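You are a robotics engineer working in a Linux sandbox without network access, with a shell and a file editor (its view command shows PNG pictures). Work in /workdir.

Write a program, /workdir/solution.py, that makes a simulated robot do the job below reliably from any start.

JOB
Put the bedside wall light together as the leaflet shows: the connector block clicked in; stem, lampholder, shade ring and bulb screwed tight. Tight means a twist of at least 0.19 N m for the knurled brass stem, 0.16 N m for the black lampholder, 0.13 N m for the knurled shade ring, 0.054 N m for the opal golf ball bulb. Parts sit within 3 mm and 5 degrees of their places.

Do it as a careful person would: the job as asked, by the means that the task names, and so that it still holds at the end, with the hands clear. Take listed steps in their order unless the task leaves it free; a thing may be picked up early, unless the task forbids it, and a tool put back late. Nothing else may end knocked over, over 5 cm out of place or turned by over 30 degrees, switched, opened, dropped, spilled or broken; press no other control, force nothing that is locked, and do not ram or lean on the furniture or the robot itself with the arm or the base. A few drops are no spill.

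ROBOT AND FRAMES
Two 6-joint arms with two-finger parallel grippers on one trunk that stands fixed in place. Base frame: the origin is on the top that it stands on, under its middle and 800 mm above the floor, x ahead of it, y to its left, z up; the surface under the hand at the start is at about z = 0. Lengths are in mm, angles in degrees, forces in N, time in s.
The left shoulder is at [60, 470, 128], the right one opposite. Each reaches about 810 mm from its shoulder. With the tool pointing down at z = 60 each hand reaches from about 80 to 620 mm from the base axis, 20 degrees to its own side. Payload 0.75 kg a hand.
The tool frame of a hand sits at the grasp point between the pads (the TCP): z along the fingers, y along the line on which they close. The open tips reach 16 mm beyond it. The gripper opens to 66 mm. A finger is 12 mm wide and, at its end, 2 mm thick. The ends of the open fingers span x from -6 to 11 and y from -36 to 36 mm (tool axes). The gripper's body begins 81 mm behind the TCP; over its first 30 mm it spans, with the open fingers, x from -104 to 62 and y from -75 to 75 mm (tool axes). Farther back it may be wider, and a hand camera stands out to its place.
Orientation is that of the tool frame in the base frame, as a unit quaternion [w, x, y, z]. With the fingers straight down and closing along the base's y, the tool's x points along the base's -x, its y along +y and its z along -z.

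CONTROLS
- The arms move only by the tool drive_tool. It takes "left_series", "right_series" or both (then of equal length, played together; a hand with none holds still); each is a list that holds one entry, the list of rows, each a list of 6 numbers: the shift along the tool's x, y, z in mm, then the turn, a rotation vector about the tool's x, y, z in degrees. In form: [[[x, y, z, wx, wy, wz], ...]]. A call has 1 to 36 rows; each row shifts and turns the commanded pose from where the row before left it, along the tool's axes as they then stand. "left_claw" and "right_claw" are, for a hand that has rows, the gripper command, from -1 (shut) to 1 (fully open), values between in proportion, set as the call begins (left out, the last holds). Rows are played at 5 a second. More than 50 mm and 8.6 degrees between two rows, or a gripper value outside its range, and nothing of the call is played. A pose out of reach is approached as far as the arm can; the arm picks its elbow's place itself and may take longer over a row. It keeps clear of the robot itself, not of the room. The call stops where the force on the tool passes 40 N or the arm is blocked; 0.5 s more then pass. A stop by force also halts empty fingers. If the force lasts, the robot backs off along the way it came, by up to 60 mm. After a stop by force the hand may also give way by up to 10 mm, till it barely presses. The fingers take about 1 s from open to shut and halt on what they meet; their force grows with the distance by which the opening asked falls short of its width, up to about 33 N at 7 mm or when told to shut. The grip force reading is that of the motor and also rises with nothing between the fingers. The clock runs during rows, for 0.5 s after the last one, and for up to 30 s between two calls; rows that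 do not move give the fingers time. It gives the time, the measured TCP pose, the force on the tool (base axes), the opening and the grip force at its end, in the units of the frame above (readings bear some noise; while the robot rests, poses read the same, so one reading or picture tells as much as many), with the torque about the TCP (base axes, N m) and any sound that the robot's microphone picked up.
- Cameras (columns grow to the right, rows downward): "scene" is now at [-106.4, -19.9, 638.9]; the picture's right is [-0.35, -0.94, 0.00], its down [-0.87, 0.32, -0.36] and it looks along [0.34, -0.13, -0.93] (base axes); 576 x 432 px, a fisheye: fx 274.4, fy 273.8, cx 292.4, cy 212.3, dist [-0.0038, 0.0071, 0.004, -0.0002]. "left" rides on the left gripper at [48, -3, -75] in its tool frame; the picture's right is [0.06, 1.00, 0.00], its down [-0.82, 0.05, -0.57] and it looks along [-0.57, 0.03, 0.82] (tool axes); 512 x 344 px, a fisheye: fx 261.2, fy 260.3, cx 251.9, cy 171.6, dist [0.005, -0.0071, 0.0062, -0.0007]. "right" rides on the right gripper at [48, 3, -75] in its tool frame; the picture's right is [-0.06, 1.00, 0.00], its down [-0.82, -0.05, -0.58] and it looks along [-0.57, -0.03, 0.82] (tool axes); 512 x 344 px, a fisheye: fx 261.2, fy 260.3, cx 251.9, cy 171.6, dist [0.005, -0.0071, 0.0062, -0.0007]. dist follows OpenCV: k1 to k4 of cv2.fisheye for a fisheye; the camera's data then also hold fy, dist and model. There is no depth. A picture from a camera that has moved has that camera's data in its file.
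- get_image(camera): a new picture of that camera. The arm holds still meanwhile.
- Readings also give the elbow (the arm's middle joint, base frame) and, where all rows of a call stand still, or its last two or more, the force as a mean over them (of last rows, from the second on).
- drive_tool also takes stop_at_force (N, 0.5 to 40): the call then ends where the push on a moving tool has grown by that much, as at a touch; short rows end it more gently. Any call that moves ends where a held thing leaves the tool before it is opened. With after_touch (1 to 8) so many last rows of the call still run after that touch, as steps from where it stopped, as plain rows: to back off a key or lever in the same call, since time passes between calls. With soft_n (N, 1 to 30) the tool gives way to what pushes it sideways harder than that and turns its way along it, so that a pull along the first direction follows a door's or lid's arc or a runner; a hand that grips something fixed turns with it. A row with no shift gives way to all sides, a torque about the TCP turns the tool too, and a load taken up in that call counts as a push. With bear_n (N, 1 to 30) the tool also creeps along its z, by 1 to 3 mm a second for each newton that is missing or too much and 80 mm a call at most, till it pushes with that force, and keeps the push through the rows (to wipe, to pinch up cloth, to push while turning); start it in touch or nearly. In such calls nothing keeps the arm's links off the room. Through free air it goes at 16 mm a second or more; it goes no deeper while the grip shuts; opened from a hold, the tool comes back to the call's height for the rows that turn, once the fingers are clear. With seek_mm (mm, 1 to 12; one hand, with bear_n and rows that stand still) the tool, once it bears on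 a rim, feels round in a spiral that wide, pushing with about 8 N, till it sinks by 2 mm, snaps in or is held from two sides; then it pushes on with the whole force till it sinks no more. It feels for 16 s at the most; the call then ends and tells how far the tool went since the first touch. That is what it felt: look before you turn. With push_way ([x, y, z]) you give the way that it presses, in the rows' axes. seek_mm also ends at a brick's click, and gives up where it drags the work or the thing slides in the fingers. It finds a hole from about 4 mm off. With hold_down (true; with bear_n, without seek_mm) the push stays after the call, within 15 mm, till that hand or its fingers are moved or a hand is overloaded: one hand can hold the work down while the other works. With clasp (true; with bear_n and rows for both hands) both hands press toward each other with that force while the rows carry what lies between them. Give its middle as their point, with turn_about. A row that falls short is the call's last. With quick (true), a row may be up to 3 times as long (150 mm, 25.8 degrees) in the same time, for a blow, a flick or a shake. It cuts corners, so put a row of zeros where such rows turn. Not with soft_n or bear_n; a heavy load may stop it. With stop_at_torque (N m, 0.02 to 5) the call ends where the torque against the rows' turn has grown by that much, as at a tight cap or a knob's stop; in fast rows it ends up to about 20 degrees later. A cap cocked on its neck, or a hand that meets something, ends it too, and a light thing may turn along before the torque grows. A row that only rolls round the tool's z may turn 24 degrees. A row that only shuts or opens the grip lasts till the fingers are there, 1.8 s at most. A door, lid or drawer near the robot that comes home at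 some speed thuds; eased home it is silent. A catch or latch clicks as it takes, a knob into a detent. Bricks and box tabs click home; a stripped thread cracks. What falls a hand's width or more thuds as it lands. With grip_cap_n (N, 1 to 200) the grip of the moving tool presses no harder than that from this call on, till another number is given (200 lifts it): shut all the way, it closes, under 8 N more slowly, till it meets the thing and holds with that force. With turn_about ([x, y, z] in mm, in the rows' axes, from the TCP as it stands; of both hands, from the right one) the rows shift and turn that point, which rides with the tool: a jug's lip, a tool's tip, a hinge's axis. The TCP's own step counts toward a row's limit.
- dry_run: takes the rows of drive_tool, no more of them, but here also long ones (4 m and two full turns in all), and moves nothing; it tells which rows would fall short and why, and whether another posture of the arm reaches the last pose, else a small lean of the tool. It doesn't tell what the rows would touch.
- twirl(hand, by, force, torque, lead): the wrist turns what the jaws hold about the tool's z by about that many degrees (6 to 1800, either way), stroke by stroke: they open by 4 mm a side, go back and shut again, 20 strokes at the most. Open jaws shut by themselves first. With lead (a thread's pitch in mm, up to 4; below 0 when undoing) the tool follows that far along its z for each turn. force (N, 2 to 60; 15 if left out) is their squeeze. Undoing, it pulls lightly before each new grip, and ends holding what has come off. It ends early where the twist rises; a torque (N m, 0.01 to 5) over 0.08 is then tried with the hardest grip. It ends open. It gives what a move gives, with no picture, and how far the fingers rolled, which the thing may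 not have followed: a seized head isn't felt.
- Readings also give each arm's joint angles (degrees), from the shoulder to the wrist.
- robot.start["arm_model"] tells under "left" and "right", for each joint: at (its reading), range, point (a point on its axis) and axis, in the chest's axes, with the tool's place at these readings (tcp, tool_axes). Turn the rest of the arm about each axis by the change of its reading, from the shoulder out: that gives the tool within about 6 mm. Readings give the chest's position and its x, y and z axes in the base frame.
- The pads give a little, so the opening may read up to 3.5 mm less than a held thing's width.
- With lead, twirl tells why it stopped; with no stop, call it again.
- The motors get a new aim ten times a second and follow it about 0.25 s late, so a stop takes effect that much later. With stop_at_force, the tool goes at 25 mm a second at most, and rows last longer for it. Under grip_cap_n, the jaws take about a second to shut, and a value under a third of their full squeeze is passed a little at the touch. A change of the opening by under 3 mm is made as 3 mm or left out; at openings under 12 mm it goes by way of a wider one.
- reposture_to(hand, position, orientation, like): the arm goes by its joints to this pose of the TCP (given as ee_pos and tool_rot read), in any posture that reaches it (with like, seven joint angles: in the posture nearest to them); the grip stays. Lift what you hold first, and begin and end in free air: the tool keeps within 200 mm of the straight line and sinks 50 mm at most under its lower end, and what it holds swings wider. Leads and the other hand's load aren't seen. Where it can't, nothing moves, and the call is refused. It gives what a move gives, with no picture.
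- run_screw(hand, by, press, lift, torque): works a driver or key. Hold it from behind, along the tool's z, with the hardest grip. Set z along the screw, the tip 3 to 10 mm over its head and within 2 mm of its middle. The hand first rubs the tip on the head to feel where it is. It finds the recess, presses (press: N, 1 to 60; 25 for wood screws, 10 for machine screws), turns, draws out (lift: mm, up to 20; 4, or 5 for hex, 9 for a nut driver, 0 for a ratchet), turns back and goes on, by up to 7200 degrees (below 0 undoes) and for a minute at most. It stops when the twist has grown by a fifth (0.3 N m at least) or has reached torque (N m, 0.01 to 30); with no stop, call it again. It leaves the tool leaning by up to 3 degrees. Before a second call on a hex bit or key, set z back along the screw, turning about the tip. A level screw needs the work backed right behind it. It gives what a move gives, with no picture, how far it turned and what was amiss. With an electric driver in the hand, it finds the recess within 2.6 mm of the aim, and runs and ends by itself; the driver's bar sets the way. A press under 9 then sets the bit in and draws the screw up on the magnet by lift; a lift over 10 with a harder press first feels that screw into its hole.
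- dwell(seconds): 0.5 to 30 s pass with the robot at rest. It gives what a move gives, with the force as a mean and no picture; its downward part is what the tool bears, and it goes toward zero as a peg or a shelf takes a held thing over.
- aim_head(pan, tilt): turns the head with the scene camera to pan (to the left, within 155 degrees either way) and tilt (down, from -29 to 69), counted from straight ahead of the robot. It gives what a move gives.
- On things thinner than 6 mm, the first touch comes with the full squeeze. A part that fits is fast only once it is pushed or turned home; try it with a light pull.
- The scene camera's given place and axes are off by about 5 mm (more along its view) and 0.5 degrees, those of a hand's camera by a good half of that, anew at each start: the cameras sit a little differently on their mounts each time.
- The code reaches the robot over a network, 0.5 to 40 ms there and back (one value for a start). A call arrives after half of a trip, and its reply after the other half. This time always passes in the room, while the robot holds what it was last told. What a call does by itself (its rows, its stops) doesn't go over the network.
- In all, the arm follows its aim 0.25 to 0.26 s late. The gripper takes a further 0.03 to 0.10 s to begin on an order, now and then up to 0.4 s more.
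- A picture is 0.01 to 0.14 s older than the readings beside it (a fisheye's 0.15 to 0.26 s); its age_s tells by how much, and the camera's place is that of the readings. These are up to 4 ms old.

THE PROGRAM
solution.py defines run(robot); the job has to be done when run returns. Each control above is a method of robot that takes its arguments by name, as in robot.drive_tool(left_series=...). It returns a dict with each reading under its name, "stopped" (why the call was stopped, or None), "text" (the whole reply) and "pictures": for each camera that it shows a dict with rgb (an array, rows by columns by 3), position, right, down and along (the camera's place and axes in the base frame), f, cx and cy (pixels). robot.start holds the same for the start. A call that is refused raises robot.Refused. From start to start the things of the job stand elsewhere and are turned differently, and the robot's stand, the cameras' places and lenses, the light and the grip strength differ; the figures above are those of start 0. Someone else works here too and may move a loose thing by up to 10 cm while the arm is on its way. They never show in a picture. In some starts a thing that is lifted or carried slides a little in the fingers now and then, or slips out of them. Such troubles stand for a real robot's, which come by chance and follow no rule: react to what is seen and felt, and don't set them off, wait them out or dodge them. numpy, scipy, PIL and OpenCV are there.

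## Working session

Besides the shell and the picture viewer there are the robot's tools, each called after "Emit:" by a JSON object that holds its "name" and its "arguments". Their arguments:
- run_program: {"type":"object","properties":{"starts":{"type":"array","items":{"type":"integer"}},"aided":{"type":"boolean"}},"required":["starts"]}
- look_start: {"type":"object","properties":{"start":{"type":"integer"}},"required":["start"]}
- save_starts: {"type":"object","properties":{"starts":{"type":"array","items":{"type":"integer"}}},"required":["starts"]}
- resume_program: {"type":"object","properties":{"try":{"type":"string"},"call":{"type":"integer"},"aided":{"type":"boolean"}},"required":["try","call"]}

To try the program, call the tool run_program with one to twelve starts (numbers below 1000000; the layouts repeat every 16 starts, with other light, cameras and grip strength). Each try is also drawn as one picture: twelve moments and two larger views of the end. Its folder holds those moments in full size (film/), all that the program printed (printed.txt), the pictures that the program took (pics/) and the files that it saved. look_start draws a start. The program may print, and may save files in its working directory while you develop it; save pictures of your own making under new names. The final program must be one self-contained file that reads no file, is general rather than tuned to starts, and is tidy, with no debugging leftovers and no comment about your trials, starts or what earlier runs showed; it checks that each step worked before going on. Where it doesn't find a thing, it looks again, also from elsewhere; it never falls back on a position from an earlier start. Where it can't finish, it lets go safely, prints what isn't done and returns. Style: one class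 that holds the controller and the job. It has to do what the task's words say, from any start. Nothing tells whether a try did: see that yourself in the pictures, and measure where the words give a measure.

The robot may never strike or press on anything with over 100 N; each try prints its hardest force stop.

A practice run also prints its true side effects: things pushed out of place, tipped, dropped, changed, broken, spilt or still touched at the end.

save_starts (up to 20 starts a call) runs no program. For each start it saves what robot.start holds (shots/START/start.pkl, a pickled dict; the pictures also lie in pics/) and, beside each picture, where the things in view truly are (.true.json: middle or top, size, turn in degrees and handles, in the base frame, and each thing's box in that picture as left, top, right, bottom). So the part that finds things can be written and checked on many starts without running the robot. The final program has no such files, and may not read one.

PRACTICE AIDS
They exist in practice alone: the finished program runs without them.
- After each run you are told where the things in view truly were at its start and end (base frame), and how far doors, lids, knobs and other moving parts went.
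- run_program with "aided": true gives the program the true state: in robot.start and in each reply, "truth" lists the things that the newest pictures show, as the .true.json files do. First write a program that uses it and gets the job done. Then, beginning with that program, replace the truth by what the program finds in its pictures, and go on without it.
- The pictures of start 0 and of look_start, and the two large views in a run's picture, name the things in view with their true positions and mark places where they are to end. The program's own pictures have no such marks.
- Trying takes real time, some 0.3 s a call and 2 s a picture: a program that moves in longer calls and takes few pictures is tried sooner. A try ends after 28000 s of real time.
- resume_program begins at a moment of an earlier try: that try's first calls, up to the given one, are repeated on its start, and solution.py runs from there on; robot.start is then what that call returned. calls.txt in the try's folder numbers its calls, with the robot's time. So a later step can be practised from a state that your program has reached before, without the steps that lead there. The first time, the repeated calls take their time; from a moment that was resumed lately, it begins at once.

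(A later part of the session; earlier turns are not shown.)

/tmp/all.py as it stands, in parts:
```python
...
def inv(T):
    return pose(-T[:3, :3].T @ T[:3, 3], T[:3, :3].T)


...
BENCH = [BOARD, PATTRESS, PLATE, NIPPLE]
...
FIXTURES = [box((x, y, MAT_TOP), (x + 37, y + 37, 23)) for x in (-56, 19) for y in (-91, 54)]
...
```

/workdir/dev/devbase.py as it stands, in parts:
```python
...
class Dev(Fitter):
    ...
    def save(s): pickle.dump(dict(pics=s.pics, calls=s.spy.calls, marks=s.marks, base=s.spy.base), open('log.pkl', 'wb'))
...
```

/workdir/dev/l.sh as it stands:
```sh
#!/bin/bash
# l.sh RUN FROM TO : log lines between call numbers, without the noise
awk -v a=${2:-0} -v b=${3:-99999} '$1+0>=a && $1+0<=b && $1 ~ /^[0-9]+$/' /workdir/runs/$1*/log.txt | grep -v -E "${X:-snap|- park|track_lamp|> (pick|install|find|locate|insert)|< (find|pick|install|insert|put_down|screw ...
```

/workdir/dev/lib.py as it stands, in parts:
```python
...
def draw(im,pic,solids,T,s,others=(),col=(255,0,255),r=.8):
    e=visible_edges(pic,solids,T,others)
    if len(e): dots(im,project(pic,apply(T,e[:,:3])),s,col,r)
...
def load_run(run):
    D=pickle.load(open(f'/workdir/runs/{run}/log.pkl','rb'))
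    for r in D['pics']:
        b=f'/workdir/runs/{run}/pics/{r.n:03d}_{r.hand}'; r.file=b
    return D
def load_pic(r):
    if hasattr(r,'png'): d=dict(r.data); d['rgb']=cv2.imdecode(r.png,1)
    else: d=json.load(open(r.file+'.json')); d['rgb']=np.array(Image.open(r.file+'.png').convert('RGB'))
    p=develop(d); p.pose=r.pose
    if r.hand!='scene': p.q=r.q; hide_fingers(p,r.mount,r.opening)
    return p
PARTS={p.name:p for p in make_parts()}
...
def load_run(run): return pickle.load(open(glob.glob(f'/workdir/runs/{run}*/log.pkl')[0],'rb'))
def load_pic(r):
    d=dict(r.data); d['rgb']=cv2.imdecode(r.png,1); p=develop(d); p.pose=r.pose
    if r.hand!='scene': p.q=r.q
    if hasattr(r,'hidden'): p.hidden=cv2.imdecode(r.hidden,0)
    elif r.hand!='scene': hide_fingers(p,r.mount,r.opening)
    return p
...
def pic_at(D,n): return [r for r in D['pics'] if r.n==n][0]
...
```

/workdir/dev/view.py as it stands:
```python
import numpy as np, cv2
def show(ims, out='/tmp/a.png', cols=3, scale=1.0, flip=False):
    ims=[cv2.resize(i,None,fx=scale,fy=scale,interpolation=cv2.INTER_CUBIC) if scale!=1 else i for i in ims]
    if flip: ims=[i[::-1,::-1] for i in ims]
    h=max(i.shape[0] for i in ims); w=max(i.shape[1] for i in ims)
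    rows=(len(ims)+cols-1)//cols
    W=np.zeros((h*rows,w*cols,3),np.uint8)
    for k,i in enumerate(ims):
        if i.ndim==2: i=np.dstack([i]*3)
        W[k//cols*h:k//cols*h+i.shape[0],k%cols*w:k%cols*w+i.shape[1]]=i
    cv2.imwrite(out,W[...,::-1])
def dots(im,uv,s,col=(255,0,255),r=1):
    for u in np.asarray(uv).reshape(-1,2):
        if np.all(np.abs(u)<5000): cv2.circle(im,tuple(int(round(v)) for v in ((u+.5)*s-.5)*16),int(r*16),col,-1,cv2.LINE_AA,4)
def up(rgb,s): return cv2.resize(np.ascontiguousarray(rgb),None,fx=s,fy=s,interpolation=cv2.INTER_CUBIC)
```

```bash
cd /workdir; ls runs/041_start126 2>&1 | head; W=210 X='snap|- park|track_lamp|> (pick|install|find|locate|insert)|< (find|pick|install|insert|put_down|screw|fit)|- (withdraw|survey|release|hover)' dev/l.sh 041_start124 60 360 | cut -c1-200 | head -120
```

```text
ls: cannot access 'runs/041_start126': No such file or directory
 63 145 == MARK inspect connector block
 63 145 > inspect connector block
 67 153 fit connector block <[0.0 34.2 32.1] t0.0 h90> -> <[-0.4 33.8 33.5] t0.9 h90> 0.91 of 180
 67 153 fit connector block <[0.0 34.2 33.8] t0.0 h90> -> <[-0.4 33.8 33.6] t0.9 h90> 0.91 of 180
 67 153 fit connector block <[0.0 34.2 35.4] t0.0 h90> -> <[-0.4 33.8 33.6] t0.9 h90> 0.91 of 180
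 67 153 fit connector block <[0.0 34.2 37.1] t0.0 h90> -> <[-0.4 33.8 33.7] t1.0 h90> 0.91 of 180
 67 153 < inspect True connector block: mine [-0.3 33.9 40.6] t0.9 ERR [-0.3 -0.1 1.6] t0 y-90 
 67 153 > fit brass cover
 67 153 == MARK find brass cover
 73 172 < locate True brass cover: mine [104.6 52.9 25.3] t0.0 ERR [0.6 -0.1 0.3] t0 y-83 
 73 172 - choose_move move(brass cover left tilt 0 w 56 final True <[104.6 52.9 12.3] t0.0 h-83> -> <[0.0 0.0 30.0] t0.0 h-90>) 
 75 179 XX confirm it has been moved [l [105.8 53.3 80.1] t1 r31 o66.0 F[-4.5 6.0 0.6] tw0.02]
 75 179 > recover move(brass cover left tilt 0 w 56 final True <[104.6 52.9 12.3] t0.0 h-83> -> <[0.0 0.0 30.0] t0.0 h-90>)
 75 179 < recover 
 75 179 == MARK find brass cover
 81 198 < locate True brass cover: mine [96.0 5.6 25.5] t0.0 ERR [1.0 -0.4 0.5] t0 y-83 
 81 198 - choose_move move(brass cover right tilt 0 w 56 final True <[96.0 5.6 12.5] t0.0 h97> -> <[0.0 0.0 30.0] t0.0 h90>) 
 84 210 - confirm (<[95.9 5.2 12.6] t0.2 h97>,0.4) [r [98.5 7.2 86.3] t1 r-37 o65.9 F[-2.3 -6.8 0.7] tw0.04] brass cover: mine [95.9 5.2 25.6] t0.2 ERR [0.9 -0.8 0.6] t0 y-83 
 89 214 - confirm (<[96.0 5.4 12.7] t0.3 h97>,0.2) [r [95.5 6.6 60.5] t0 r-37 o65.9 F[6.6 10.0 -1.2] tw0.00] brass cover: mine [96.0 5.3 25.7] t0.3 ERR [1.0 -0.7 0.7] t0 y-83 
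 92 220 - shut [r [95.6 7.7 38.5] t0 r-38 o55.2 F[2.7 3.8 7.7] tw-0.02] 
 94 222 - measure_held fit(0.87 of 69 x[0.4 0.1 -0.0 -0.0 0.2 0.0]) brass cover: mine [94.6 5.2 50.4] t0.4 ERR [0.6 -0.8 1.4] t0 y-83 grip <[3.0 0.0 25.8] t179.7 h-180> 
 96 225 - measure_held fit(0.76 of 69 x[-0.6 0.2 0.1 -0.0 0.3 -0.0]) brass cover: mine [-0.5 -0.2 88.5] t0.8 ERR [0.5 -0.2 0.5] t1 y-90 grip <[2.5 0.3 25.8] t179.4 h-180> 
 96 225 - carry [r [-0.2 2.2 101.3] t0 r-21 foot [-0.5 -0.4 75.5] t0.8 o55.2 F[1.8 4.5 0.4] tw0.05] 
 98 227 - measure_held fit(0.88 of 69 x[0.6 -0.3 -0.0 -0.0 -0.4 0.0]) brass cover: mine [-0.2 1.5 67.5] t0.8 ERR [0.8 -1.5 0.5] t1 y-90 grip <[3.0 -0.0 25.8] t179.8 h-180> 
 103 233 - lower <[-0.5 -0.0 37.4] t0.2 h90> [r [-0.6 3.0 63.2] t0 r-21 foot [-0.5 -0.0 37.4] t0.2 o55.2 F[0.2 0.4 1.3] tw-0.00] 
 104 235 - lower <[-0.2 0.2 30.9] t0.1 h90> [r [-0.3 3.2 56.7] t0 r-21 foot [-0.2 0.2 30.9] t0.1 o55.2 F[0.8 1.4 10.3] tw0.09] 
 108 241 == MARK inspect brass cover
 108 241 > inspect brass cover
 112 249 fit brass cover <[0.0 0.0 30.0] t0.0 h90> -> <[-1.4 6.3 30.8] t0.7 h90> 0.73 of 227
 112 249 fit brass cover <[0.0 0.0 34.2] t0.0 h90> -> <[-1.4 6.3 30.9] t0.7 h90> 0.73 of 227
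 112 249 fit brass cover <[0.0 0.0 38.3] t0.0 h90> -> <[-1.4 6.3 30.9] t0.8 h90> 0.73 of 227
 112 249 fit brass cover <[0.0 0.0 42.5] t0.0 h90> -> <[0.7 0.5 41.2] t7.3 h91> 0.24 of 228
 112 249 < inspect False brass cover: mine [-1.2 6.2 43.9] t0.8 ERR [-0.2 5.2 0.9] t0 y-90 
 112 249 == MARK find brass cover
 118 267 < locate True brass cover: mine [-0.8 6.7 45.3] t0.0 ERR [0.2 5.7 2.3] t0 y-90 
 118 267 - choose_move move(brass cover right tilt 0 w 56 final True <[-0.8 6.7 32.3] t0.0 h90> -> <[0.0 0.0 30.0] t0.0 h90>) 
 120 274 - confirm (<[-0.8 4.7 32.1] t0.3 h90>,2.0) [r [-0.4 8.0 99.9] t0 r-21 o66.0 F[-2.0 -5.2 0.7] tw-0.04] brass cover: mine [-0.8 4.7 45.1] t0.3 ERR [0.2 3.7 2.1] t0 y-90 
 122 276 - confirm (<[-0.7 4.7 31.9] t0.5 h90>,0.3) [r [0.0 7.2 83.0] t0 r-21 o66.0 F[-0.3 1.1 3.4] tw-0.02] brass cover: mine [-0.7 4.8 44.9] t0.5 ERR [0.3 3.8 1.9] t0 y-90 
 125 282 - shut [r [-0.5 7.4 57.6] t1 r-21 o55.2 F[-0.5 -4.1 2.9] tw0.04] 
 127 284 - measure_held fit(0.74 of 70 x[-4.5 0.3 1.2 0.5 -0.4 -0.1]) brass cover: mine [-2.2 6.3 90.2] t0.4 ERR [-0.2 5.3 1.2] t0 y-90 grip <[1.8 0.2 27.0] t179.2 h-180> 
 129 286 - measure_held fit(0.77 of 69 x[0.3 -0.2 -0.0 0.0 -0.2 -0.1]) brass cover: mine [0.9 -0.9 92.8] t0.1 ERR [-0.1 5.1 0.8] t0 y-90 grip <[2.0 -0.0 27.0] t179.0 h180> 
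 129 286 - carry [r [1.1 1.5 106.7] t1 r-22 foot [0.9 -0.9 79.8] t0.1 o55.2 F[4.8 11.1 -0.8] tw-0.01] 
 131 288 - measure_held fit(0.78 of 69 x[-0.4 0.4 0.0 -0.0 -0.1 -0.0]) brass cover: mine [0.2 0.6 64.6] t0.4 ERR [0.2 4.6 0.6] t0 y-90 grip <[1.6 0.4 27.0] t179.0 h180> 
 133 292 - lower <[0.6 0.9 45.5] t0.7 h90> [r [1.2 2.6 72.5] t0 r-21 foot [0.6 0.9 45.5] t0.7 o55.2 F[-2.4 -5.6 10.9] tw0.02] 
 135 293 - measure_held fit(0.85 of 69 x[0.2 -0.1 0.1 -0.1 0.2 0.1]) brass cover: mine [-0.1 -0.5 60.5] t0.3 ERR [-0.1 4.5 0.5] t0 y-90 grip <[1.8 0.3 27.1] t179.2 h-180> 
 137 297 - lower <[0.3 1.6 44.7] t0.6 h90> [r [0.8 3.4 71.7] t0 r-22 foot [0.3 1.6 44.7] t0.6 o55.2 F[1.5 2.1 13.0] tw-0.04] 
 139 298 - measure_held fit(0.77 of 69 x[-1.1 -0.1 -0.2 -0.0 -3.0 0.1]) brass cover: mine [1.9 -0.3 59.3] t2.9 ERR [-0.1 5.7 0.3] t3 y-90 grip <[0.1 0.2 26.8] t176.3 h-180> 
 142 303 - lower <[2.0 0.6 44.4] t0.6 h90> [r [2.3 2.1 71.2] t3 r-21 foot [2.0 0.6 44.4] t0.6 o55.2 F[3.1 3.5 14.9] tw0.06] 
 144 304 - measure_held fit(0.87 of 69 x[-2.6 -0.3 -1.8 -0.3 -2.2 -0.1]) brass cover: mine [-1.0 -1.1 62.0] t2.0 ERR [-0.0 4.9 2.0] t2 y-90 grip <[1.0 -0.0 25.0] t174.2 h-180> 
 150 312 - lower <[-0.6 2.9 44.7] t1.1 h90> [r [-0.7 6.0 69.5] t5 r-20 foot [-0.6 2.9 44.7] t1.1 o55.2 F[1.2 6.5 18.0] tw0.01] 
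 152 313 - measure_held fit(0.83 of 68 x[3.3 0.2 -0.4 -0.2 -6.1 -0.1]) brass cover: mine [1.2 -1.4 58.3] t6.1 ERR [0.2 5.6 0.3] t7 y-90 grip <[-1.1 0.2 24.5] t168.1 h-0> 
 155 318 - lower <[1.2 0.6 44.2] t0.6 h90> [r [1.3 4.3 68.4] t11 r-19 foot [1.2 0.6 44.2] t0.6 o55.2 F[4.1 7.0 17.3] tw-0.01] 
 157 320 - measure_held fit(0.82 of 67 x[0.3 0.1 -10.5 -0.1 -7.1 0.1]) brass cover: mine [-1.0 1.2 58.7] t7.1 ERR [0.0 5.2 0.7] t7 y-90 grip <[-2.4 0.3 23.6] t161.0 h-1> 
 160 325 - lower <[0.1 2.0 44.4] t0.5 h90> [r [0.3 7.2 67.5] t19 r-19 foot [0.1 2.0 44.4] t0.5 o55.2 F[1.4 5.2 15.8] tw0.01] 
 162 326 - measure_held fit(0.77 of 67 x[-0.2 0.1 -0.2 0.0 -2.0 0.0]) brass cover: mine [-1.5 -0.9 57.9] t1.7 ERR [0.5 6.1 -0.1] t1 y-90 grip <[-3.0 0.4 23.3] t158.9 h-0> 
 165 331 - lower <[-0.5 0.4 44.7] t0.7 h90> [r [-0.2 5.7 67.6] t20 r-19 foot [-0.5 0.4 44.7] t0.7 o55.2 F[-0.1 2.3 13.7] tw-0.00] 
 167 333 - measure_held fit(0.82 of 67 x[-0.2 -0.2 -0.1 -0.0 0.3 -0.1]) brass cover: mine [2.9 -0.1 61.6] t0.3 ERR [0.9 5.9 -0.4] t0 y-90 grip <[-3.1 0.2 23.2] t159.2 h-1> 
 169 336 - lower <[2.8 -0.5 44.6] t0.0 h90> [r [3.0 4.8 67.4] t21 r-19 foot [2.8 -0.5 44.6] t0.0 o55.2 F[0.6 -1.9 12.3] tw0.04] 
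 171 338 - measure_held fit(0.69 of 67 x[0.3 -0.0 -0.1 -0.0 -0.5 0.1]) brass cover: mine [-0.7 2.5 60.9] t0.8 ERR [0.3 5.5 -0.1] t0 y-90 grip <[-3.0 0.2 23.0] t158.7 h-1> 
 176 344 - lower <[-0.8 2.4 45.2] t0.5 h90> [r [-0.7 7.9 67.8] t21 r-19 foot [-0.8 2.4 45.2] t0.5 o55.2 F[-3.3 -1.4 11.7] tw0.07] 
 178 345 - measure_held fit(0.77 of 67 x[0.2 0.2 -0.1 0.0 0.1 -0.1]) brass cover: mine [-1.0 -3.1 58.9] t0.5 ERR [0.0 5.9 0.9] t1 y-90 grip <[-2.8 0.4 23.0] t158.8 h-1> 
 181 350 - lower <[-2.4 0.1 45.7] t0.4 h90> [r [-2.2 5.8 68.1] t21 r-19 foot [-2.4 0.1 45.7] t0.4 o55.2 F[0.8 4.5 14.6] tw0.01] 
 183 351 - measure_held fit(0.84 of 66 x[0.3 -0.2 -0.0 -0.1 0.1 -0.0]) brass cover: mine [1.9 -1.0 60.9] t0.2 ERR [0.9 5.0 0.9] t0 y-90 grip <[-2.5 0.2 23.0] t158.9 h-1> 
 186 355 - lower <[2.3 -1.5 45.0] t0.7 h90> [r [2.1 4.3 67.4] t21 r-19 foot [2.3 -1.5 45.0] t0.7 o55.4 F[1.5 4.1 14.9] tw0.08] 
 188 356 - measure_held fit(0.81 of 66 x[0.1 0.1 -0.2 0.0 -2.5 -0.1]) brass cover: mine [1.3 2.4 61.2] t2.9 ERR [1.3 5.4 0.2] t3 y-90 grip <[-2.9 0.3 22.6] t156.3 h-1> 
 190 360 - lower <[1.2 2.7 45.7] t0.4 h90> [r [1.3 9.0 67.6] t23 r-19 foot [1.2 2.7 45.7] t0.4 o55.2 F[3.8 13.6 4.8] tw-0.00] 
 192 362 - measure_held fit(0.83 of 66 x[0.4 -0.0 0.0 -0.1 -0.1 0.0]) brass cover: mine [-1.8 0.5 58.8] t0.2 ERR [0.2 5.5 0.8] t0 y-91 grip <[-2.5 0.3 22.6] t156.2 h-1> 
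 195 366 - lower <[-1.6 1.7 45.2] t0.6 h90> [r [-1.6 8.4 66.9] t23 r-19 foot [-1.6 1.7 45.2] t0.6 o55.2 F[1.4 9.8 17.2] tw-0.02] 
 197 367 - measure_held fit(0.79 of 67 x[-0.4 0.2 -0.1 0.0 -1.1 0.2]) brass cover: mine [0.0 -1.1 59.2] t1.3 ERR [0.0 5.9 0.2] t1 y-90 grip <[-3.1 0.5 22.4] t155.1 h-1> 
 201 373 - lower <[0.1 -2.2 45.0] t0.5 h90> [r [0.3 4.3 66.7] t25 r-20 foot [0.1 -2.2 45.0] t0.5 o55.2 F[1.2 7.6 15.4] tw0.02] 
 201 373 XX insert it does not go in [r [0.3 4.3 66.7] t25 r-20 foot [0.1 -2.2 45.0] t0.5 o55.2 F[1.2 7.6 15.4] tw0.02]
 201 373 > recover move(brass cover right tilt 0 w 56 final True <[-0.8 6.7 32.3] t0.0 h90> -> <[0.0 0.0 30.0] t0.0 h90>)
 202 376 > put_down right <[-1.2 11.9 57.6] t24.9 h-90>
 204 379 - measure_held fit(0.84 of 67 x[-0.1 -0.2 -0.1 0.0 -1.0 -0.2]) brass cover: mine [-1.6 5.6 95.2] t25.4 ERR [0.4 6.6 1.2] t26 y-90 grip <[-3.5 0.3 22.2] t154.1 h-1> 
 204 379 - carry [r [-1.4 7.9 105.7] t1 r-21 foot [-1.7 11.2 83.4] t25.4 o55.2 F[4.9 13.3 -0.6] tw0.02] 
 207 383 - lower <[-0.7 12.1 57.8] t25.3 h-90> [r [-0.5 8.9 80.1] t1 r-21 foot [-0.7 12.1 57.8] t25.3 o55.2 F[-0.6 0.3 5.5] tw0.03] 
 211 389 < recover 
 211 389 == MARK find brass cover
 215 394 < locate True brass cover: mine [1.3 -10.6 45.0] t0.0 ERR [0.3 -9.6 2.0] t0 y-91 
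 215 394 - choose_move move(brass cover right tilt 0 w 56 final True <[1.3 -10.6 32.0] t0.0 h89> -> <[0.0 0.0 30.0] t0.0 h90>) 
 217 397 - confirm (<[0.9 -10.5 32.0] t0.1 h89>,0.4) [r [0.1 -6.5 106.9] t1 r-21 o66.0 F[-3.8 -7.8 -0.3] tw0.02] brass cover: mine [0.9 -10.5 45.0] t0.1 ERR [-0.1 -9.5 2.0] t0 y-91 
 220 400 - confirm (<[0.8 -10.0 31.9] t0.2 h89>,0.6) [r [0.4 -8.0 81.8] t0 r-20 o66.0 F[0.9 1.7 2.2] tw0.02] brass cover: mine [0.8 -9.9 44.9] t0.2 ERR [-0.2 -8.9 1.9] t0 y-91 
 223 406 - shut [r [1.3 -8.0 57.9] t1 r-21 o55.2 F[-4.5 -9.3 0.1] tw-0.02] 
 225 408 - measure_held fit(0.82 of 69 x[-0.4 0.2 0.2 0.1 -0.2 -0.2]) brass cover: mine [0.3 -10.9 69.4] t0.8 ERR [0.3 -9.9 1.4] t1 y-90 grip <[1.3 0.1 26.3] t179.5 h-180> 
 227 409 - measure_held fit(0.69 of 69 x[0.2 0.0 0.2 -0.0 -0.1 -0.0]) brass cover: mine [-0.6 -0.1 96.2] t0.4 ERR [0.4 -10.1 1.2] t0 y-90 grip <[1.5 0.1 26.4] t179.4 h-180> 
 227 409 - carry [r [-0.4 1.6 109.7] t0 r-21 foot [-0.5 -0.0 83.2] t0.4 o55.2 F[0.8 0.3 1.0] tw-0.01] 
 229 412 - measure_held fit(0.80 of 69 x[-0.1 0.4 0.1 0.1 0.1 0.0]) brass cover: mine [-0.2 1.6 62.9] t0.3 ERR [-0.2 -9.4 0.9] t0 y-90 grip <[1.4 0.5 26.5] t179.5 h-180> 
 233 417 - lower <[0.8 0.9 45.9] t0.5 h90> [r [1.3 2.3 72.4] t0 r-21 foot [0.8 0.9 45.9] t0.5 o55.2 F[0.4 2.3 16.3] tw-0.04] 
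 235 418 - measure_held fit(0.65 of 69 x[0.4 -0.1 0.1 0.0 0.7 0.3]) brass cover: mine [-0.3 -0.4 61.1] t0.8 ERR [-0.3 -10.4 1.1] t1 y-90 grip <[2.0 0.4 26.6] t179.4 h-179> 
 237 422 - lower <[0.7 0.9 46.0] t0.7 h90> [r [1.3 2.4 72.6] t1 r-23 foot [0.7 0.9 46.0] t0.7 o55.2 F[-1.4 -1.5 13.8] tw-0.07] 
 239 423 - measure_held fit(0.83 of 70 x[-0.3 -0.3 0.1 -0.0 0.4 -0.4]) brass cover: mine [1.8 0.3 60.1] t0.5 ERR [-0.2 -9.7 1.1] t1 y-89 grip <[1.7 0.1 26.7] t179.1 h-180> 
 245 430 - lower <[3.4 0.3 45.6] t0.5 h90> [r [3.5 1.4 72.3] t1 r-22 foot [3.4 0.3 45.6] t0.5 o55.2 F[5.1 1.8 17.4] tw0.05] 
 247 432 - measure_held fit(0.86 of 70 x[0.0 -0.1 0.1 -0.1 0.0 -0.0]) brass cover: mine [-6.1 1.8 59.5] t0.7 ERR [-0.1 -10.2 0.5] t1 y-89 grip <[1.7 0.1 26.8] t179.2 h-180> 
 251 437 - lower <[-0.1 1.4 45.5] t0.4 h90> [r [-0.0 2.6 72.4] t1 r-22 foot [-0.1 1.4 45.5] t0.4 o55.2 F[-1.8 0.9 17.5] tw0.01] 
 253 438 - measure_held fit(0.86 of 70 x[-0.4 0.1 -0.1 -0.0 0.1 -0.1]) brass cover: mine [1.7 -1.9 59.6] t0.5 ERR [-0.3 -9.9 0.6] t1 y-90 grip <[1.3 0.1 26.8] t179.1 h180> 
 259 445 - lower <[0.8 -0.0 45.5] t0.7 h90> [r [0.8 0.7 72.3] t1 r-22 foot [0.8 -0.0 45.5] t0.7 o55.2 F[-1.0 2.3 18.8] tw-0.08] 
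 261 446 - measure_held fit(0.83 of 69 x[-0.2 -0.0 -0.1 -0.1 0.2 -0.0]) brass cover: mine [2.2 0.4 58.5] t0.3 ERR [-0.8 -8.6 0.5] t0 y-90 grip <[1.2 0.1 26.7] t178.9 h180> 
 264 450 - lower <[1.0 2.4 45.6] t0.6 h90> [r [1.2 2.9 72.3] t2 r-22 foot [1.0 2.4 45.6] t0.6 o55.2 F[-1.4 -1.8 16.2] tw-0.02] 
 266 452 - measure_held fit(0.81 of 69 x[0.6 0.0 0.2 -0.0 0.4 0.2]) brass cover: mine [-0.1 -1.3 58.4] t0.6 ERR [-0.1 -8.3 0.4] t1 y-90 grip <[1.9 0.2 26.9] t178.5 h-180> 
 269 456 - lower <[-0.3 0.8 45.3] t0.6 h90> [r [-0.1 1.8 72.2] t2 r-22 foot [-0.3 0.8 45.3] t0.6 o55.2 F[0.5 0.4 17.2] tw-0.11] 
 271 458 - measure_held fit(0.82 of 68 x[-0.6 -0.1 -0.1 -0.0 0.2 -0.0]) brass cover: mine [2.0 0.5 60.3] t0.2 ERR [-0.0 -8.5 0.3] t1 y-89 grip <[1.4 0.1 26.8] t178.3 h-180> 
 275 462 - lower <[2.9 1.6 45.4] t0.9 h90> [r [2.9 1.8 72.3] t3 r-23 foot [2.9 1.6 45.4] t0.9 o55.2 F[1.1 1.3 16.6] tw-0.00] 
 277 464 - measure_held fit(0.78 of 68 x[-0.1 0.1 -0.0 -0.0 0.7 -0.1]) brass cover: mine [-2.1 2.3 60.2] t0.8 ERR [-0.1 -7.7 0.2] t1 y-89 grip <[1.4 0.2 26.7] t177.6 h180> 
 279 468 - lower <[0.3 3.7 45.4] t0.8 h90> [r [0.4 3.7 72.2] t3 r-22 foot [0.3 3.7 45.4] t0.8 o55.2 F[0.9 2.7 17.2] tw0.03] 
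 281 469 - measure_held fit(0.73 of 68 x[0.3 0.1 -0.0 -0.0 0.6 -0.1]) brass cover: mine [-1.5 -1.7 58.3] t0.8 ERR [-0.5 -8.7 0.3] t1 y-89 grip <[1.9 0.2 26.7] t177.0 h180> 
 283 472 - lower <[-2.1 -0.9 45.6] t0.8 h90> [r [-1.9 -0.8 72.3] t4 r-21 foot [-2.1 -0.9 45.6] t0.8 o55.2 F[-2.3 -5.0 8.6] tw-0.00] 
 285 474 - measure_held fit(0.85 of 68 x[0.2 -0.1 -0.0 -0.0 0.1 0.1]) brass cover: mine [1.4 -2.8 62.1] t0.1 ERR [0.4 -8.8 0.1] t0 y-90 grip <[2.1 0.2 26.7] t177.0 h-180> 
 290 480 - lower <[2.4 0.7 45.3] t0.8 h90> [r [2.5 1.1 72.1] t4 r-22 foot [2.4 0.7 45.3] t0.8 o55.2 F[-0.6 1.6 16.7] tw-0.02] 
 292 482 - measure_held fit(0.88 of 68 x[-0.1 0.1 -0.0 0.0 0.4 -0.0]) brass cover: mine [1.7 2.7 60.7] t0.4 ERR [-0.3 -8.3 0.7] t0 y-90 grip <[2.1 0.2 26.6] t176.5 h180> 
 297 487 - lower <[0.9 2.0 45.4] t0.5 h90> [r [1.2 2.3 72.1] t4 r-22 foot [0.9 2.0 45.4] t0.5 o55.2 F[-1.8 -4.2 15.3] tw-0.01] 
 299 489 - measure_held fit(0.83 of 68 x[-0.2 0.2 -0.1 0.0 0.1 0.0]) brass cover: mine [-3.4 1.5 60.1] t0.4 ERR [-0.4 -8.5 0.1] t1 y-90 grip <[2.0 0.4 26.6] t176.4 h-180> 
 301 492 - lower <[-1.6 1.3 45.4] t0.7 h90> [r [-1.3 1.3 72.1] t4 r-22 foot [-1.6 1.3 45.4] t0.7 o55.2 F[-0.2 -3.5 14.7] tw-0.01] 
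 303 493 - measure_held fit(0.80 of 68 x[0.6 -0.1 0.1 -0.0 0.3 0.0]) brass cover: mine [-1.0 -2.6 58.6] t0.3 ERR [-1.0 -8.6 0.6] t1 y-90 grip <[2.6 0.3 26.7] t176.1 h-180> 
 304 496 - lower <[-0.3 -1.8 45.3] t0.6 h90> [r [-0.0 -1.2 72.1] t4 r-23 foot [-0.3 -1.8 45.3] t0.6 o55.2 F[0.0 2.1 17.9] tw-0.02] 
 304 496 XX insert it does not go in [r [-0.0 -1.2 72.1] t4 r-23 foot [-0.3 -1.8 45.3] t0.6 o55.2 F[0.0 2.1 17.9] tw-0.02]
 304 496 > recover move(brass cover right tilt 0 w 56 final True <[1.3 -10.6 32.0] t0.0 h89> -> <[0.0 0.0 30.0] t0.0 h90>)
 305 498 > put_down right <[1.0 -11.2 36.2] t3.9 h89>
 307 500 - measure_held fit(0.87 of 68 x[-0.5 0.0 -0.1 0.0 0.0 -0.1]) brass cover: mine [0.1 -10.4 79.5] t4.0 ERR [0.1 -8.4 0.5] t4 y-91 grip <[2.1 0.3 26.6] t176.1 h180> 
 307 500 - carry [r [0.5 -9.2 93.1] t0 r-21 foot [0.1 -11.3 66.6] t4.0 o55.2 F[-1.7 -1.6 1.1] tw0.01] 
 313 509 - lower <[-0.1 -12.5 32.5] t4.1 h89> [r [0.3 -10.3 59.1] t0 r-21 foot [-0.1 -12.5 32.5] t4.1 o55.2 F[1.7 8.9 -2.5] tw-0.02] 
```

```bash
cd /workdir && grep -E "snap" runs/041_start124/log.txt | awk '$1>=10 && $1<=135 || $1>=200 && $1<=232 || $1>=300 && $1<=372' | sed -E 's/ +/ /g' | cut -c1-120; cat src/f_sight.py; W=200 dev/l.sh 041_start124 313 372
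```

```text
 10 27 . snap right [-67.8 -49.6 217.0] SIGHT sd [4.5 4.0] [ 3.7 -3.1] True
 12 31 . snap right [-10.1 49.3 219.4] SIGHT sd [3.8 2.8] [ 5.4 -4.3] True
 14 37 . snap right [ -58.3 -126.4 163.7] SIGHT sd [3.5 2.5] [ 4.7 -3.2] True
 16 41 . snap right [ 25.9 -66.1 213.1] SIGHT sd [3.4 2.3] [ 4.0 -2.4] True
 18 45 . snap right [ -87.5 -114.5 160.0] SIGHT sd [3.3 2.2] [ 3.1 -2.3] True
 20 49 . snap right [ -3.3 -52.1 220.6] SIGHT sd [3.3 2.1] [ 2.7 -2.0] True
 23 57 . snap left [-72.9 41.2 204.4] SIGHT sd [4.5 4.0] [-5.5 -1.9] True
 25 61 . snap left [-17.1 -52.6 213.5] SIGHT sd [3.8 2.8] [-5.5 -2.6] True
 27 67 . snap left [-50.4 126.9 162.5] SIGHT sd [3.6 2.4] [-4.2 -2.1] True
 29 71 . snap left [ 26.8 61.7 210.2] SIGHT sd [3.5 2.3] [-6.0 -2.6] True
 31 76 . snap left [-84.1 115.6 156.5] SIGHT sd [3.5 2.2] [-5.7 -2.6] True
 33 79 . snap left [ -1.2 52.2 218.2] SIGHT sd [3.4 2.0] [-5.8 -2.5] True
 37 94 . snap left [-116.0 62.9 156.1] SIGHT sd [3.4 1.8] [-5.5 -2.3] True
 39 100 . snap left [-96.7 -10.9 154.4] SIGHT sd [3.4 1.8] [-5.4 -2.5] True
 42 112 . snap right [-144.5 23.5 154.7] SIGHT sd [3.3 1.8] [ 2.5 -3.3] True
 44 114 . snap right [-144.1 23.8 126.5] SIGHT sd [3.3 1.7] [ 2.5 -3.3] True
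 51 124 . snap right [-143.4 24.5 142.1] SIGHT sd [3.3 1.7] [ 2.5 -3.4] True
 53 130 . snap right [ -3.4 -11.3 153.5] SIGHT sd [3.3 1.7] [ 2.6 -2.7] True
 59 137 !! None | snap
 65 148 . snap right [-80.2 -43.8 133.2] SIGHT sd [3.3 1.7] [ 3.2 -2.6] True
 67 153 . snap right [-70.4 27.3 170.0] SIGHT sd [3.3 1.6] [ 2.6 -1.7] True
 71 166 . snap left [ 78.5 97.8 211.1] SIGHT sd [3.5 1.9] [-5.2 -2.3] True
 73 172 . snap left [105.6 0.3 209.6] SIGHT sd [3.4 1.8] [-4.9 -2.5] True
 75 179 . snap left [ 98.5 99.9 154.5] SIGHT sd [3.4 1.8] [-4.6 -2.8] True
 79 192 . snap left [ 69.8 51.2 210.3] SIGHT sd [3.4 1.7] [-4.7 -2.3] True
 81 198 . snap left [ 96.2 -46.7 208.6] SIGHT sd [3.4 1.7] [-5.0 -2.2] True
 84 210 . snap right [100.1 -42.0 164.2] SIGHT sd [3.3 1.6] [ 2.9 -1.3] True
 89 214 . snap right [ 98.0 -41.8 138.8] SIGHT sd [3.3 1.5] [ 3.0 -1.4] True
 94 222 . snap right [ 98.0 -40.5 141.4] SIGHT sd [3.3 1.5] [ 3.0 -1.4] True
 96 225 . snap right [ -3.7 -46.1 180.2] sd [3.3 1.5] [ 3.0 -1.4] True
 98 227 . snap right [ -3.4 -45.6 158.1] sd [3.3 1.5] [ 3.0 -1.4] True
 110 244 . snap right [-110.8 -97.8 167.9] SIGHT sd [3.3 1.6] [2.9 3.6] True
 112 249 . snap right [ 51.0 -90.7 209.8] SIGHT sd [3.3 1.6] [2.6 3.8] True
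 116 261 . snap right [-30.1 -42.3 235.8] SIGHT sd [3.3 1.6] [2.5 4.0] True
 118 267 . snap right [ -1.0 59.6 231.3] SIGHT sd [3.3 1.5] [2.4 3.4] True
 120 274 . snap right [ -4.4 -39.9 178.8] SIGHT sd [3.3 1.5] [2.5 3.4] True
 122 276 . snap right [ -3.9 -41.2 162.0] SIGHT sd [3.3 1.5] [2.4 3.4] True
 127 284 . snap right [ -5.0 -39.0 183.7] sd [3.3 1.5] [2.4 3.4] True
 129 286 . snap right [ -2.0 -46.2 186.2] sd [3.3 1.5] [2.4 3.4] True
 131 288 . snap right [ -2.5 -45.4 157.7] sd [3.3 1.5] [2.4 3.4] True
 135 293 . snap right [ -2.9 -45.6 153.7] SIGHT sd [3.3 2.2] [2.5 3.3] False
 204 379 . snap right [ -5.1 -39.9 184.4] sd [3.6 4.8] [2.6 3.6] False
 213 390 . snap right [ -5.2 -46.5 258.1] SIGHT sd [3.3 4.8] [1.9 3.6] False
 215 394 . snap right [ -36.2 -142.1 185.8] sd [3.3 1.6] [ 2.3 -11.2] True
 217 397 . snap right [ -4.5 -56.1 184.7] SIGHT sd [3.3 1.6] [ 2.3 -11.1] True
 220 400 . snap right [ -4.3 -56.6 160.2] SIGHT sd [3.3 1.6] [ 2.4 -10.9] True
 225 408 . snap right [ -2.4 -56.3 162.2] sd [3.3 1.6] [ 2.4 -10.9] True
 227 409 . snap right [ -4.0 -46.8 188.2] sd [3.3 1.6] [ 2.4 -10.9] True
 229 412 . snap right [ -3.5 -45.1 155.2] sd [3.3 1.6] [ 2.4 -10.9] True
 303 493 . snap right [ -4.6 -55.1 146.8] SIGHT sd [3.3 3.7] [ 1.9 -10.7] False
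 307 500 . snap right [ -3.8 -57.6 171.4] sd [3.6 4.0] [ 1.9 -10.7] False
 319 516 . snap right [ -3.0 -53.5 236.5] SIGHT sd [3.3 1.6] [ 2.0 -1.7] True
 321 523 . snap right [ 28.3 43.3 236.2] SIGHT sd [3.3 1.5] [ 2.0 -2.0] True
 325 533 . snap left [-113.0 321.5 172.6] sd [3.7 2.2] [-5.0 -2.2] False
 327 539 . snap left [-89.6 245.3 170.7] sd [3.7 2.2] [-5.0 -2.2] False
 330 552 . snap left [ 25.3 283.6 92.8] sd [3.7 2.2] [-5.0 -2.2] False
 332 554 . snap left [ 11.5 283.9 77.9] sd [3.7 2.2] [-5.0 -2.2] False
 338 564 . snap left [ -4.6 285.0 90.6] sd [3.7 2.2] [-5.0 -2.2] False
 340 572 . snap left [-131.6 75.1 155.2] SIGHT sd [3.4 1.7] [-5.1 -2.2] False
 348 589 . snap left [-84.7 87.2 189.9] SIGHT sd [3.4 1.7] [-5.6 -2.5] False
 350 595 . snap left [-140.6 26.1 186.6] SIGHT sd [3.4 1.6] [-5.5 -1.6] True
 352 600 . snap left [-117.7 93.8 167.0] SIGHT sd [3.4 1.6] [-5.4 -1.5] True
 354 601 . snap left [-117.0 95.6 144.8] SIGHT sd [3.4 1.6] [-5.3 -1.6] True
 362 613 . snap left [-117.2 95.3 148.7] SIGHT sd [3.4 1.6] [-5.3 -1.5] True
 365 624 . snap left [ 10.0 -47.4 192.0] SIGHT sd [3.4 1.6] [-5.3 -1.6] True


# ------------------------------------------------------------ hand cameras

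SCATTER = np.array([.25, .25, .25, .07, .07, .07])


def hide_fingers(picture, mount, opening, border=7):
    points = finger_points(opening, np.arange(16, -90, -6.), 2, 4)
    hidden = np.zeros_like(picture.hidden)
    for finger in np.rint(project(picture, apply(inv(mount), points))).astype(np.int32):
        for a, b in zip(finger, finger[1:]):
            cv2.fillConvexPoly(hidden, cv2.convexHull(np.vstack([a, b])), 1)
    picture.hidden |= cv2.dilate(hidden, cv2.getStructuringElement(cv2.MORPH_ELLIPSE, (2 * border + 1,) * 2))


def hide_balls(picture, balls):
    centres = apply(inv(picture.pose), balls[:, :3])
    radii = picture.focal[0] * (1.3 * balls[:, 3] + 12) / np.linalg.norm(centres, axis=1)
    for (u, v), radius in zip(project(picture, centres), radii):
        cv2.circle(picture.hidden, (int(u), int(v)), int(radius), 1, -1)


def spot_camera(arm, picture, solids, others, doubt):
    """Fits the place of a hand's camera to the lamp in its picture, as far as the doubt allows; or gives None."""
    camera, slopes = camera_slopes(arm, picture.q)
    root = np.linalg.cholesky(4 * slopes @ doubt @ slopes.T + np.diag(5.4 * SCATTER) ** 2)

    def sight(x):
        view = inv(camera @ twist(root @ x))
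        return picture, solids, lambda x: inv(camera @ twist(root @ x)), [(body, view @ T) for body, T in others]

    starts, reaches, distance = [np.zeros(6)], (3, 2, 2), np.linalg.norm(camera[:3, 3] - PLATE_TOP * UP)
    edges = visible_edges(picture, solids, inv(camera), sight(starts[0])[3])
    if len(edges) < 35 or distance > 330:
        return None
    if unsureness(arm, picture.q, doubt) * picture.focal[0] / distance > 1.8:
        trials, reaches = np.random.default_rng(0).normal(size=(2500, 6)) * .6, (6, 4, 3, 2, 2)
        trials[len(trials) // 2] = 0
        scores = edge_scores(picture, edges, np.array([inv(camera @ twist(root @ x)) for x in trials]), 2.5)
        starts = trials[np.argsort(-scores)[:3]]
    fit = max((fit_edges([sight(x)], np.ones(6), reaches, x) for x in starts), key=lambda f: f.merit)
    fit.camera = camera @ twist(root @ fit.x)
    fit.weight = np.linalg.inv(root).T @ firm_evidence(fit.slopes) @ np.linalg.inv(root)
    fit.good = fit.share > .5 and fit.support > 25 and fit.x @ fit.x < 9
    return fit


def sight_lamp(arm, picture, solids, others):
    """Tells where a hand's picture was taken from, and learns the arm's faults from it."""
    fit = spot_camera(arm, picture, solids, others, arm.doubt)
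    if fit and not arm.sighted:
        far = spot_camera(arm, picture, solids, others, arm.doubt + shove(6))
        apart = np.linalg.norm(apply(far.camera @ inv(fit.camera), PLATE_TOP * UP)[:2])
        if far.good and apart > 5 and far.merit > 1.1 * fit.merit + 6:
            loosen(arm, 6)
            fit = far
    miss = np.zeros(6)
    if fit and fit.good:
        arm.sightings.append(Record(q=picture.q, camera=fit.camera, weight=blurred(fit.weight, SCATTER)))
        calibrate(arm)
        arm.sighted = arm.sighted or unsureness(arm, picture.q, arm.doubt) < .55
        miss = untwist(inv(camera_slopes(arm, picture.q)[0]) @ fit.camera)
        miss = np.linalg.solve(np.diag(SCATTER ** -2) + fit.weight, fit.weight @ miss)
    picture.pose = true_tool(arm, picture.q) @ true_mount(arm) @ twist(miss)
 313 509 - lower <[-0.1 -12.5 32.5] t4.1 h89> [r [0.3 -10.3 59.1] t0 r-21 foot [-0.1 -12.5 32.5] t4.1 o55.2 F[1.7 8.9 -2.5] tw-0.02] 
 317 515 < recover 
 317 515 == MARK find brass cover
 321 523 < locate True brass cover: mine [0.8 -0.3 45.3] t0.0 ERR [-0.2 -0.3 2.3] t0 y-90 
 321 523 > fit stem
 321 523 == MARK find stem
 327 539 < locate True stem: mine [-91.0 286.8 25.7] t91.0 ERR [-1.0 -0.2 0.7] t90 y-91 
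 327 539 - choose_move move(stem left tilt 50 w 24 final False <[-118.5 287.4 26.2] t91.0 h-1> -> <[-105.0 50.0 12.0] t0.0 h135>) cpu 3
 330 552 - confirm (<[-118.2 286.8 26.1] t90.6 h-1>,0.7) [l [-60.3 284.9 68.6] t41 r159 o66.0 F[-5.4 3.2 -0.2] tw0.03] stem: mine [-90.8 286.1 25.8] t90.6 ERR [-0.8 -0.9 0.8] t90 y-91 
 332 554 - confirm (<[-118.2 286.8 26.1] t90.2 h-1>,0.2) [l [-73.9 285.8 53.2] t41 r159 o66.0 F[1.7 0.1 3.6] tw0.01] stem: mine [-90.7 286.1 26.0] t90.2 ERR [-0.7 -0.9 1.0] t90 y-91 
 336 562 - shut [l [-89.6 286.1 34.9] t40 r159 o23.8 F[4.8 -4.0 0.2] tw-0.03] 
 338 564 - measure_held fit(0.65 of 48 x[-0.2 0.3 -0.1 0.0 0.0 0.0]) stem: mine [-90.5 286.0 55.5] t89.7 ERR [-0.5 -1.0 2.5] t90 y-93 grip <[-16.5 0.3 25.0] t129.7 h0> 
 338 564 > put_down left <[-105.0 50.0 12.0] t0.0 h135>
 340 572 - measure_held fit(0.66 of 49 x[-0.6 0.3 -0.0 0.1 -0.3 0.2]) stem: mine [-107.6 50.3 69.0] t0.7 ERR [-0.6 -0.7 -0.0] t0 y148 grip <[-17.1 0.4 24.9] t129.5 h0> 
 340 572 - carry [l [-113.1 56.5 70.6] t50 r66 foot [-107.7 50.6 41.5] t0.7 o23.8 F[-0.5 0.2 1.0] tw-0.00] 
 341 574 - hover [l [-109.3 56.3 47.2] t50 r56 foot [-103.8 50.0 18.1] t0.1 o23.8 F[-2.0 -0.6 1.7] tw0.01] 
 342 576 - lower <[-104.1 49.7 12.0] t0.3 h135> [l [-109.7 55.9 41.0] t51 r54 foot [-104.1 49.7 12.0] t0.3 o23.8 F[-0.4 0.3 5.0] tw0.02] 
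 346 584 == MARK find stem
 350 595 < locate True stem: mine [-104.1 48.2 39.7] t0.0 ERR [-1.1 -1.8 -0.3] t0 y147 
 350 595 - choose_move move(stem left tilt 0 w 24 final True <[-104.1 48.2 12.2] t0.0 h-75> -> <[0.0 0.0 56.0] t0.0 h-60>) 
 352 600 - confirm (<[-103.8 50.0 12.3] t0.2 h-75>,1.7) [l [-104.4 48.0 92.9] t0 r1 o65.8 F[-0.1 -1.2 3.1] tw0.03] stem: mine [-103.7 49.9 39.8] t0.2 ERR [-0.7 -0.1 -0.2] t0 y147 
 354 601 - confirm (<[-103.9 50.1 12.4] t0.2 h-75>,0.2) [l [-103.7 49.5 70.8] t0 r2 o65.8 F[0.3 -1.9 3.3] tw-0.01] stem: mine [-103.8 50.1 39.9] t0.2 ERR [-0.8 0.1 -0.1] t0 y147 
 360 611 - shut [l [-104.3 49.5 46.8] t0 r2 o23.9 F[0.0 -3.1 1.2] tw-0.02] 
 362 613 - measure_held fit(0.59 of 44 x[-1.4 -0.0 -0.0 -0.1 -0.3 -0.0]) stem: mine [-104.2 48.4 67.8] t0.2 ERR [-0.2 0.4 -0.2] t0 y147 grip <[-1.0 -0.0 34.4] t179.7 h180> 
 365 624 - measure_held fit(0.48 of 47 x[0.2 0.0 -0.0 -0.0 -0.0 -0.0]) stem: mine [0.3 0.3 110.6] t0.1 ERR [0.3 0.3 -0.4] t0 y-37 grip <[-0.8 0.0 34.4] t179.7 h180> 
 365 624 - carry [l [0.4 -0.3 117.5] t0 r-165 foot [0.2 0.2 83.1] t0.1 o23.9 F[0.3 -1.8 3.4] tw0.00] 
 366 625 - hover [l [0.3 -0.2 105.1] t0 r-165 foot [0.1 0.3 70.7] t0.1 o23.9 F[0.5 -2.2 1.9] tw0.00] 
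 367 627 - lower <[0.0 0.6 63.3] t0.2 h101> [l [0.0 -0.1 97.7] t0 r-165 foot [0.0 0.6 63.3] t0.2 o23.9 F[1.8 -2.3 2.9] tw-0.01] 
 368 629 - shut [l [-0.2 -0.0 95.6] t0 r-165 foot [-0.2 0.8 61.2] t0.4 o24.1 F[-2.2 7.2 1.5] tw0.02] 
 368 629 > screw left stem
 370 635 - stroke False [l [0.1 0.4 94.0] t0 r164 o24.1 F[-0.3 1.7 4.0] tw0.00] 
```

```bash
cd /workdir && cat > /tmp/t.py <<'E'
exec(open('/workdir/dev/lib.py').read())
D=load_run('041_start124'); ims=[]
for n in (110,112,213,215):
    r=pic_at(D,n); p=load_pic(r); s=1.6; im=up((255*(p.rgb/255)**.7).astype(np.uint8),s)
    oth=[(PARTS[k].solids,inv(p.pose)@T) for k,T in r.poses.items() if T is not None]+[(FIXTURES,inv(p.pose))]
    draw(im,p,BENCH[1:],inv(p.pose),s,oth,r=1.); ims.append(im)
Image.fromarray(np.vstack([np.hstack(ims[:2]),np.hstack(ims[2:])])).save('/tmp/v.png')
E
python3 /tmp/t.py; sed -n '/^def loosen/,/^def [a-z_]*(.*xx/p' src/c_arm.py | head -60; sed -n '/^def calibrate/,/^def loosen/p' src/c_arm.py
```

```text
def loosen(arm, by):
    """Allows for the lamp having been pushed since the arm last saw it."""
    arm.doubt = arm.doubt + shove(by)
    arm.prior, arm.sightings, arm.sighted = (arm.faults, np.linalg.inv(arm.doubt)), [], False


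def blurred(weight, scatter):
    """The weight of a measurement that has this scatter besides."""
    return np.linalg.solve(np.eye(6) + weight * np.square(scatter), weight)


def lag(arm, q, ways):
    """By how much each joint trails its command when it has last turned these ways."""
    shoulder, elbow = burden(arm, q)
    sag = np.array([0, 1.2 * shoulder, .25 * elbow, 0, 0, 0])
    friction = np.array([.18, .45 + .6 * abs(shoulder), .35, .15, .15, .2])
    return sag - friction * ways


def play_of(arm, q, command):
    """How hard each joint is pulled against its friction, from -1 to 1."""
    rest = lag(arm, q, 0)
    return np.clip((q - command - rest) / (lag(arm, q, 1) - rest), -1, 1)


def paced(arm, path, speed, ease=True):
    """Joint angles for each row along a path; at speed 1 a row is 30 mm or 5.4 degrees long."""
    fine = [path[0]]
    for a, b in zip(path, path[1:]):
        fine += list(np.linspace(a, b, int(np.abs(b - a).max() / 2) + 2)[1:])
    tools = [forward(arm, q)[0] for q in fine]
    steps = np.array([untwist(inv(a) @ b) for a, b in zip(tools, tools[1:])])
    lengths = np.max([np.linalg.norm(steps[:, :3], axis=1) / 30, np.linalg.norm(steps[:, 3:], axis=1) / 5.4,
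                      np.abs(np.diff(fine, axis=0)).max(1) / 7], axis=0)
    run = np.r_[0, np.cumsum(lengths / speed + 1e-9)]
    rows = np.ones(int(run[-1]) + 1)
    if ease and run[-1] > .3:
        rows = np.r_[.4, np.ones(int(run[-1])), .5, .2]
    at = np.cumsum(rows) / rows.sum() * run[-1]
    return list(np.array([np.interp(at, run, column) for column in np.transpose(fine)]).T)


def line(arm, a, b):
    """Joint angles along the straight way between two true poses of the tool."""
    change = untwist(inv(a) @ b)
    count = int(max(np.linalg.norm(change[:3]) / 12, np.linalg.norm(change[3:]) / 5)) + 1
    return [motor_angles(arm, a @ twist(change * (i + 1) / count)) for i in range(count)]
def calibrate(arm):
    """Fits the arm's faults to what its pictures have shown of the lamp."""
    for _ in range(2):
        normal, pull = arm.prior[1], arm.prior[1] @ arm.prior[0]
        for sighting in arm.sightings:
            camera, slopes = camera_slopes(arm, sighting.q)
            normal = normal + slopes.T @ sighting.weight @ slopes
            pull = pull + slopes.T @ sighting.weight @ (untwist(inv(camera) @ sighting.camera) + slopes @ arm.faults)
        arm.doubt = np.linalg.inv(normal)
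        arm.faults = arm.doubt @ pull


def unsureness(arm, q, doubt):
    """By how much the lamp may lie off where the hand's camera expects it."""
    camera, slopes = camera_slopes(arm, q)
    lever = np.hstack([np.eye(3), np.radians(np.cross(np.eye(3), apply(inv(camera), PLATE_TOP * UP))).T]) @ slopes
    return np.sqrt(np.linalg.eigvalsh(lever @ doubt @ lever.T)[-1])


def shove(by):
    """The doubt about an arm's faults that comes of the lamp being pushed by some millimetres."""
    play = np.zeros(len(FAULTS))
    play[[12, 13, 17]] = by, by, .4 * by
    return np.diag(play ** 2)


def loosen(arm, by):
```

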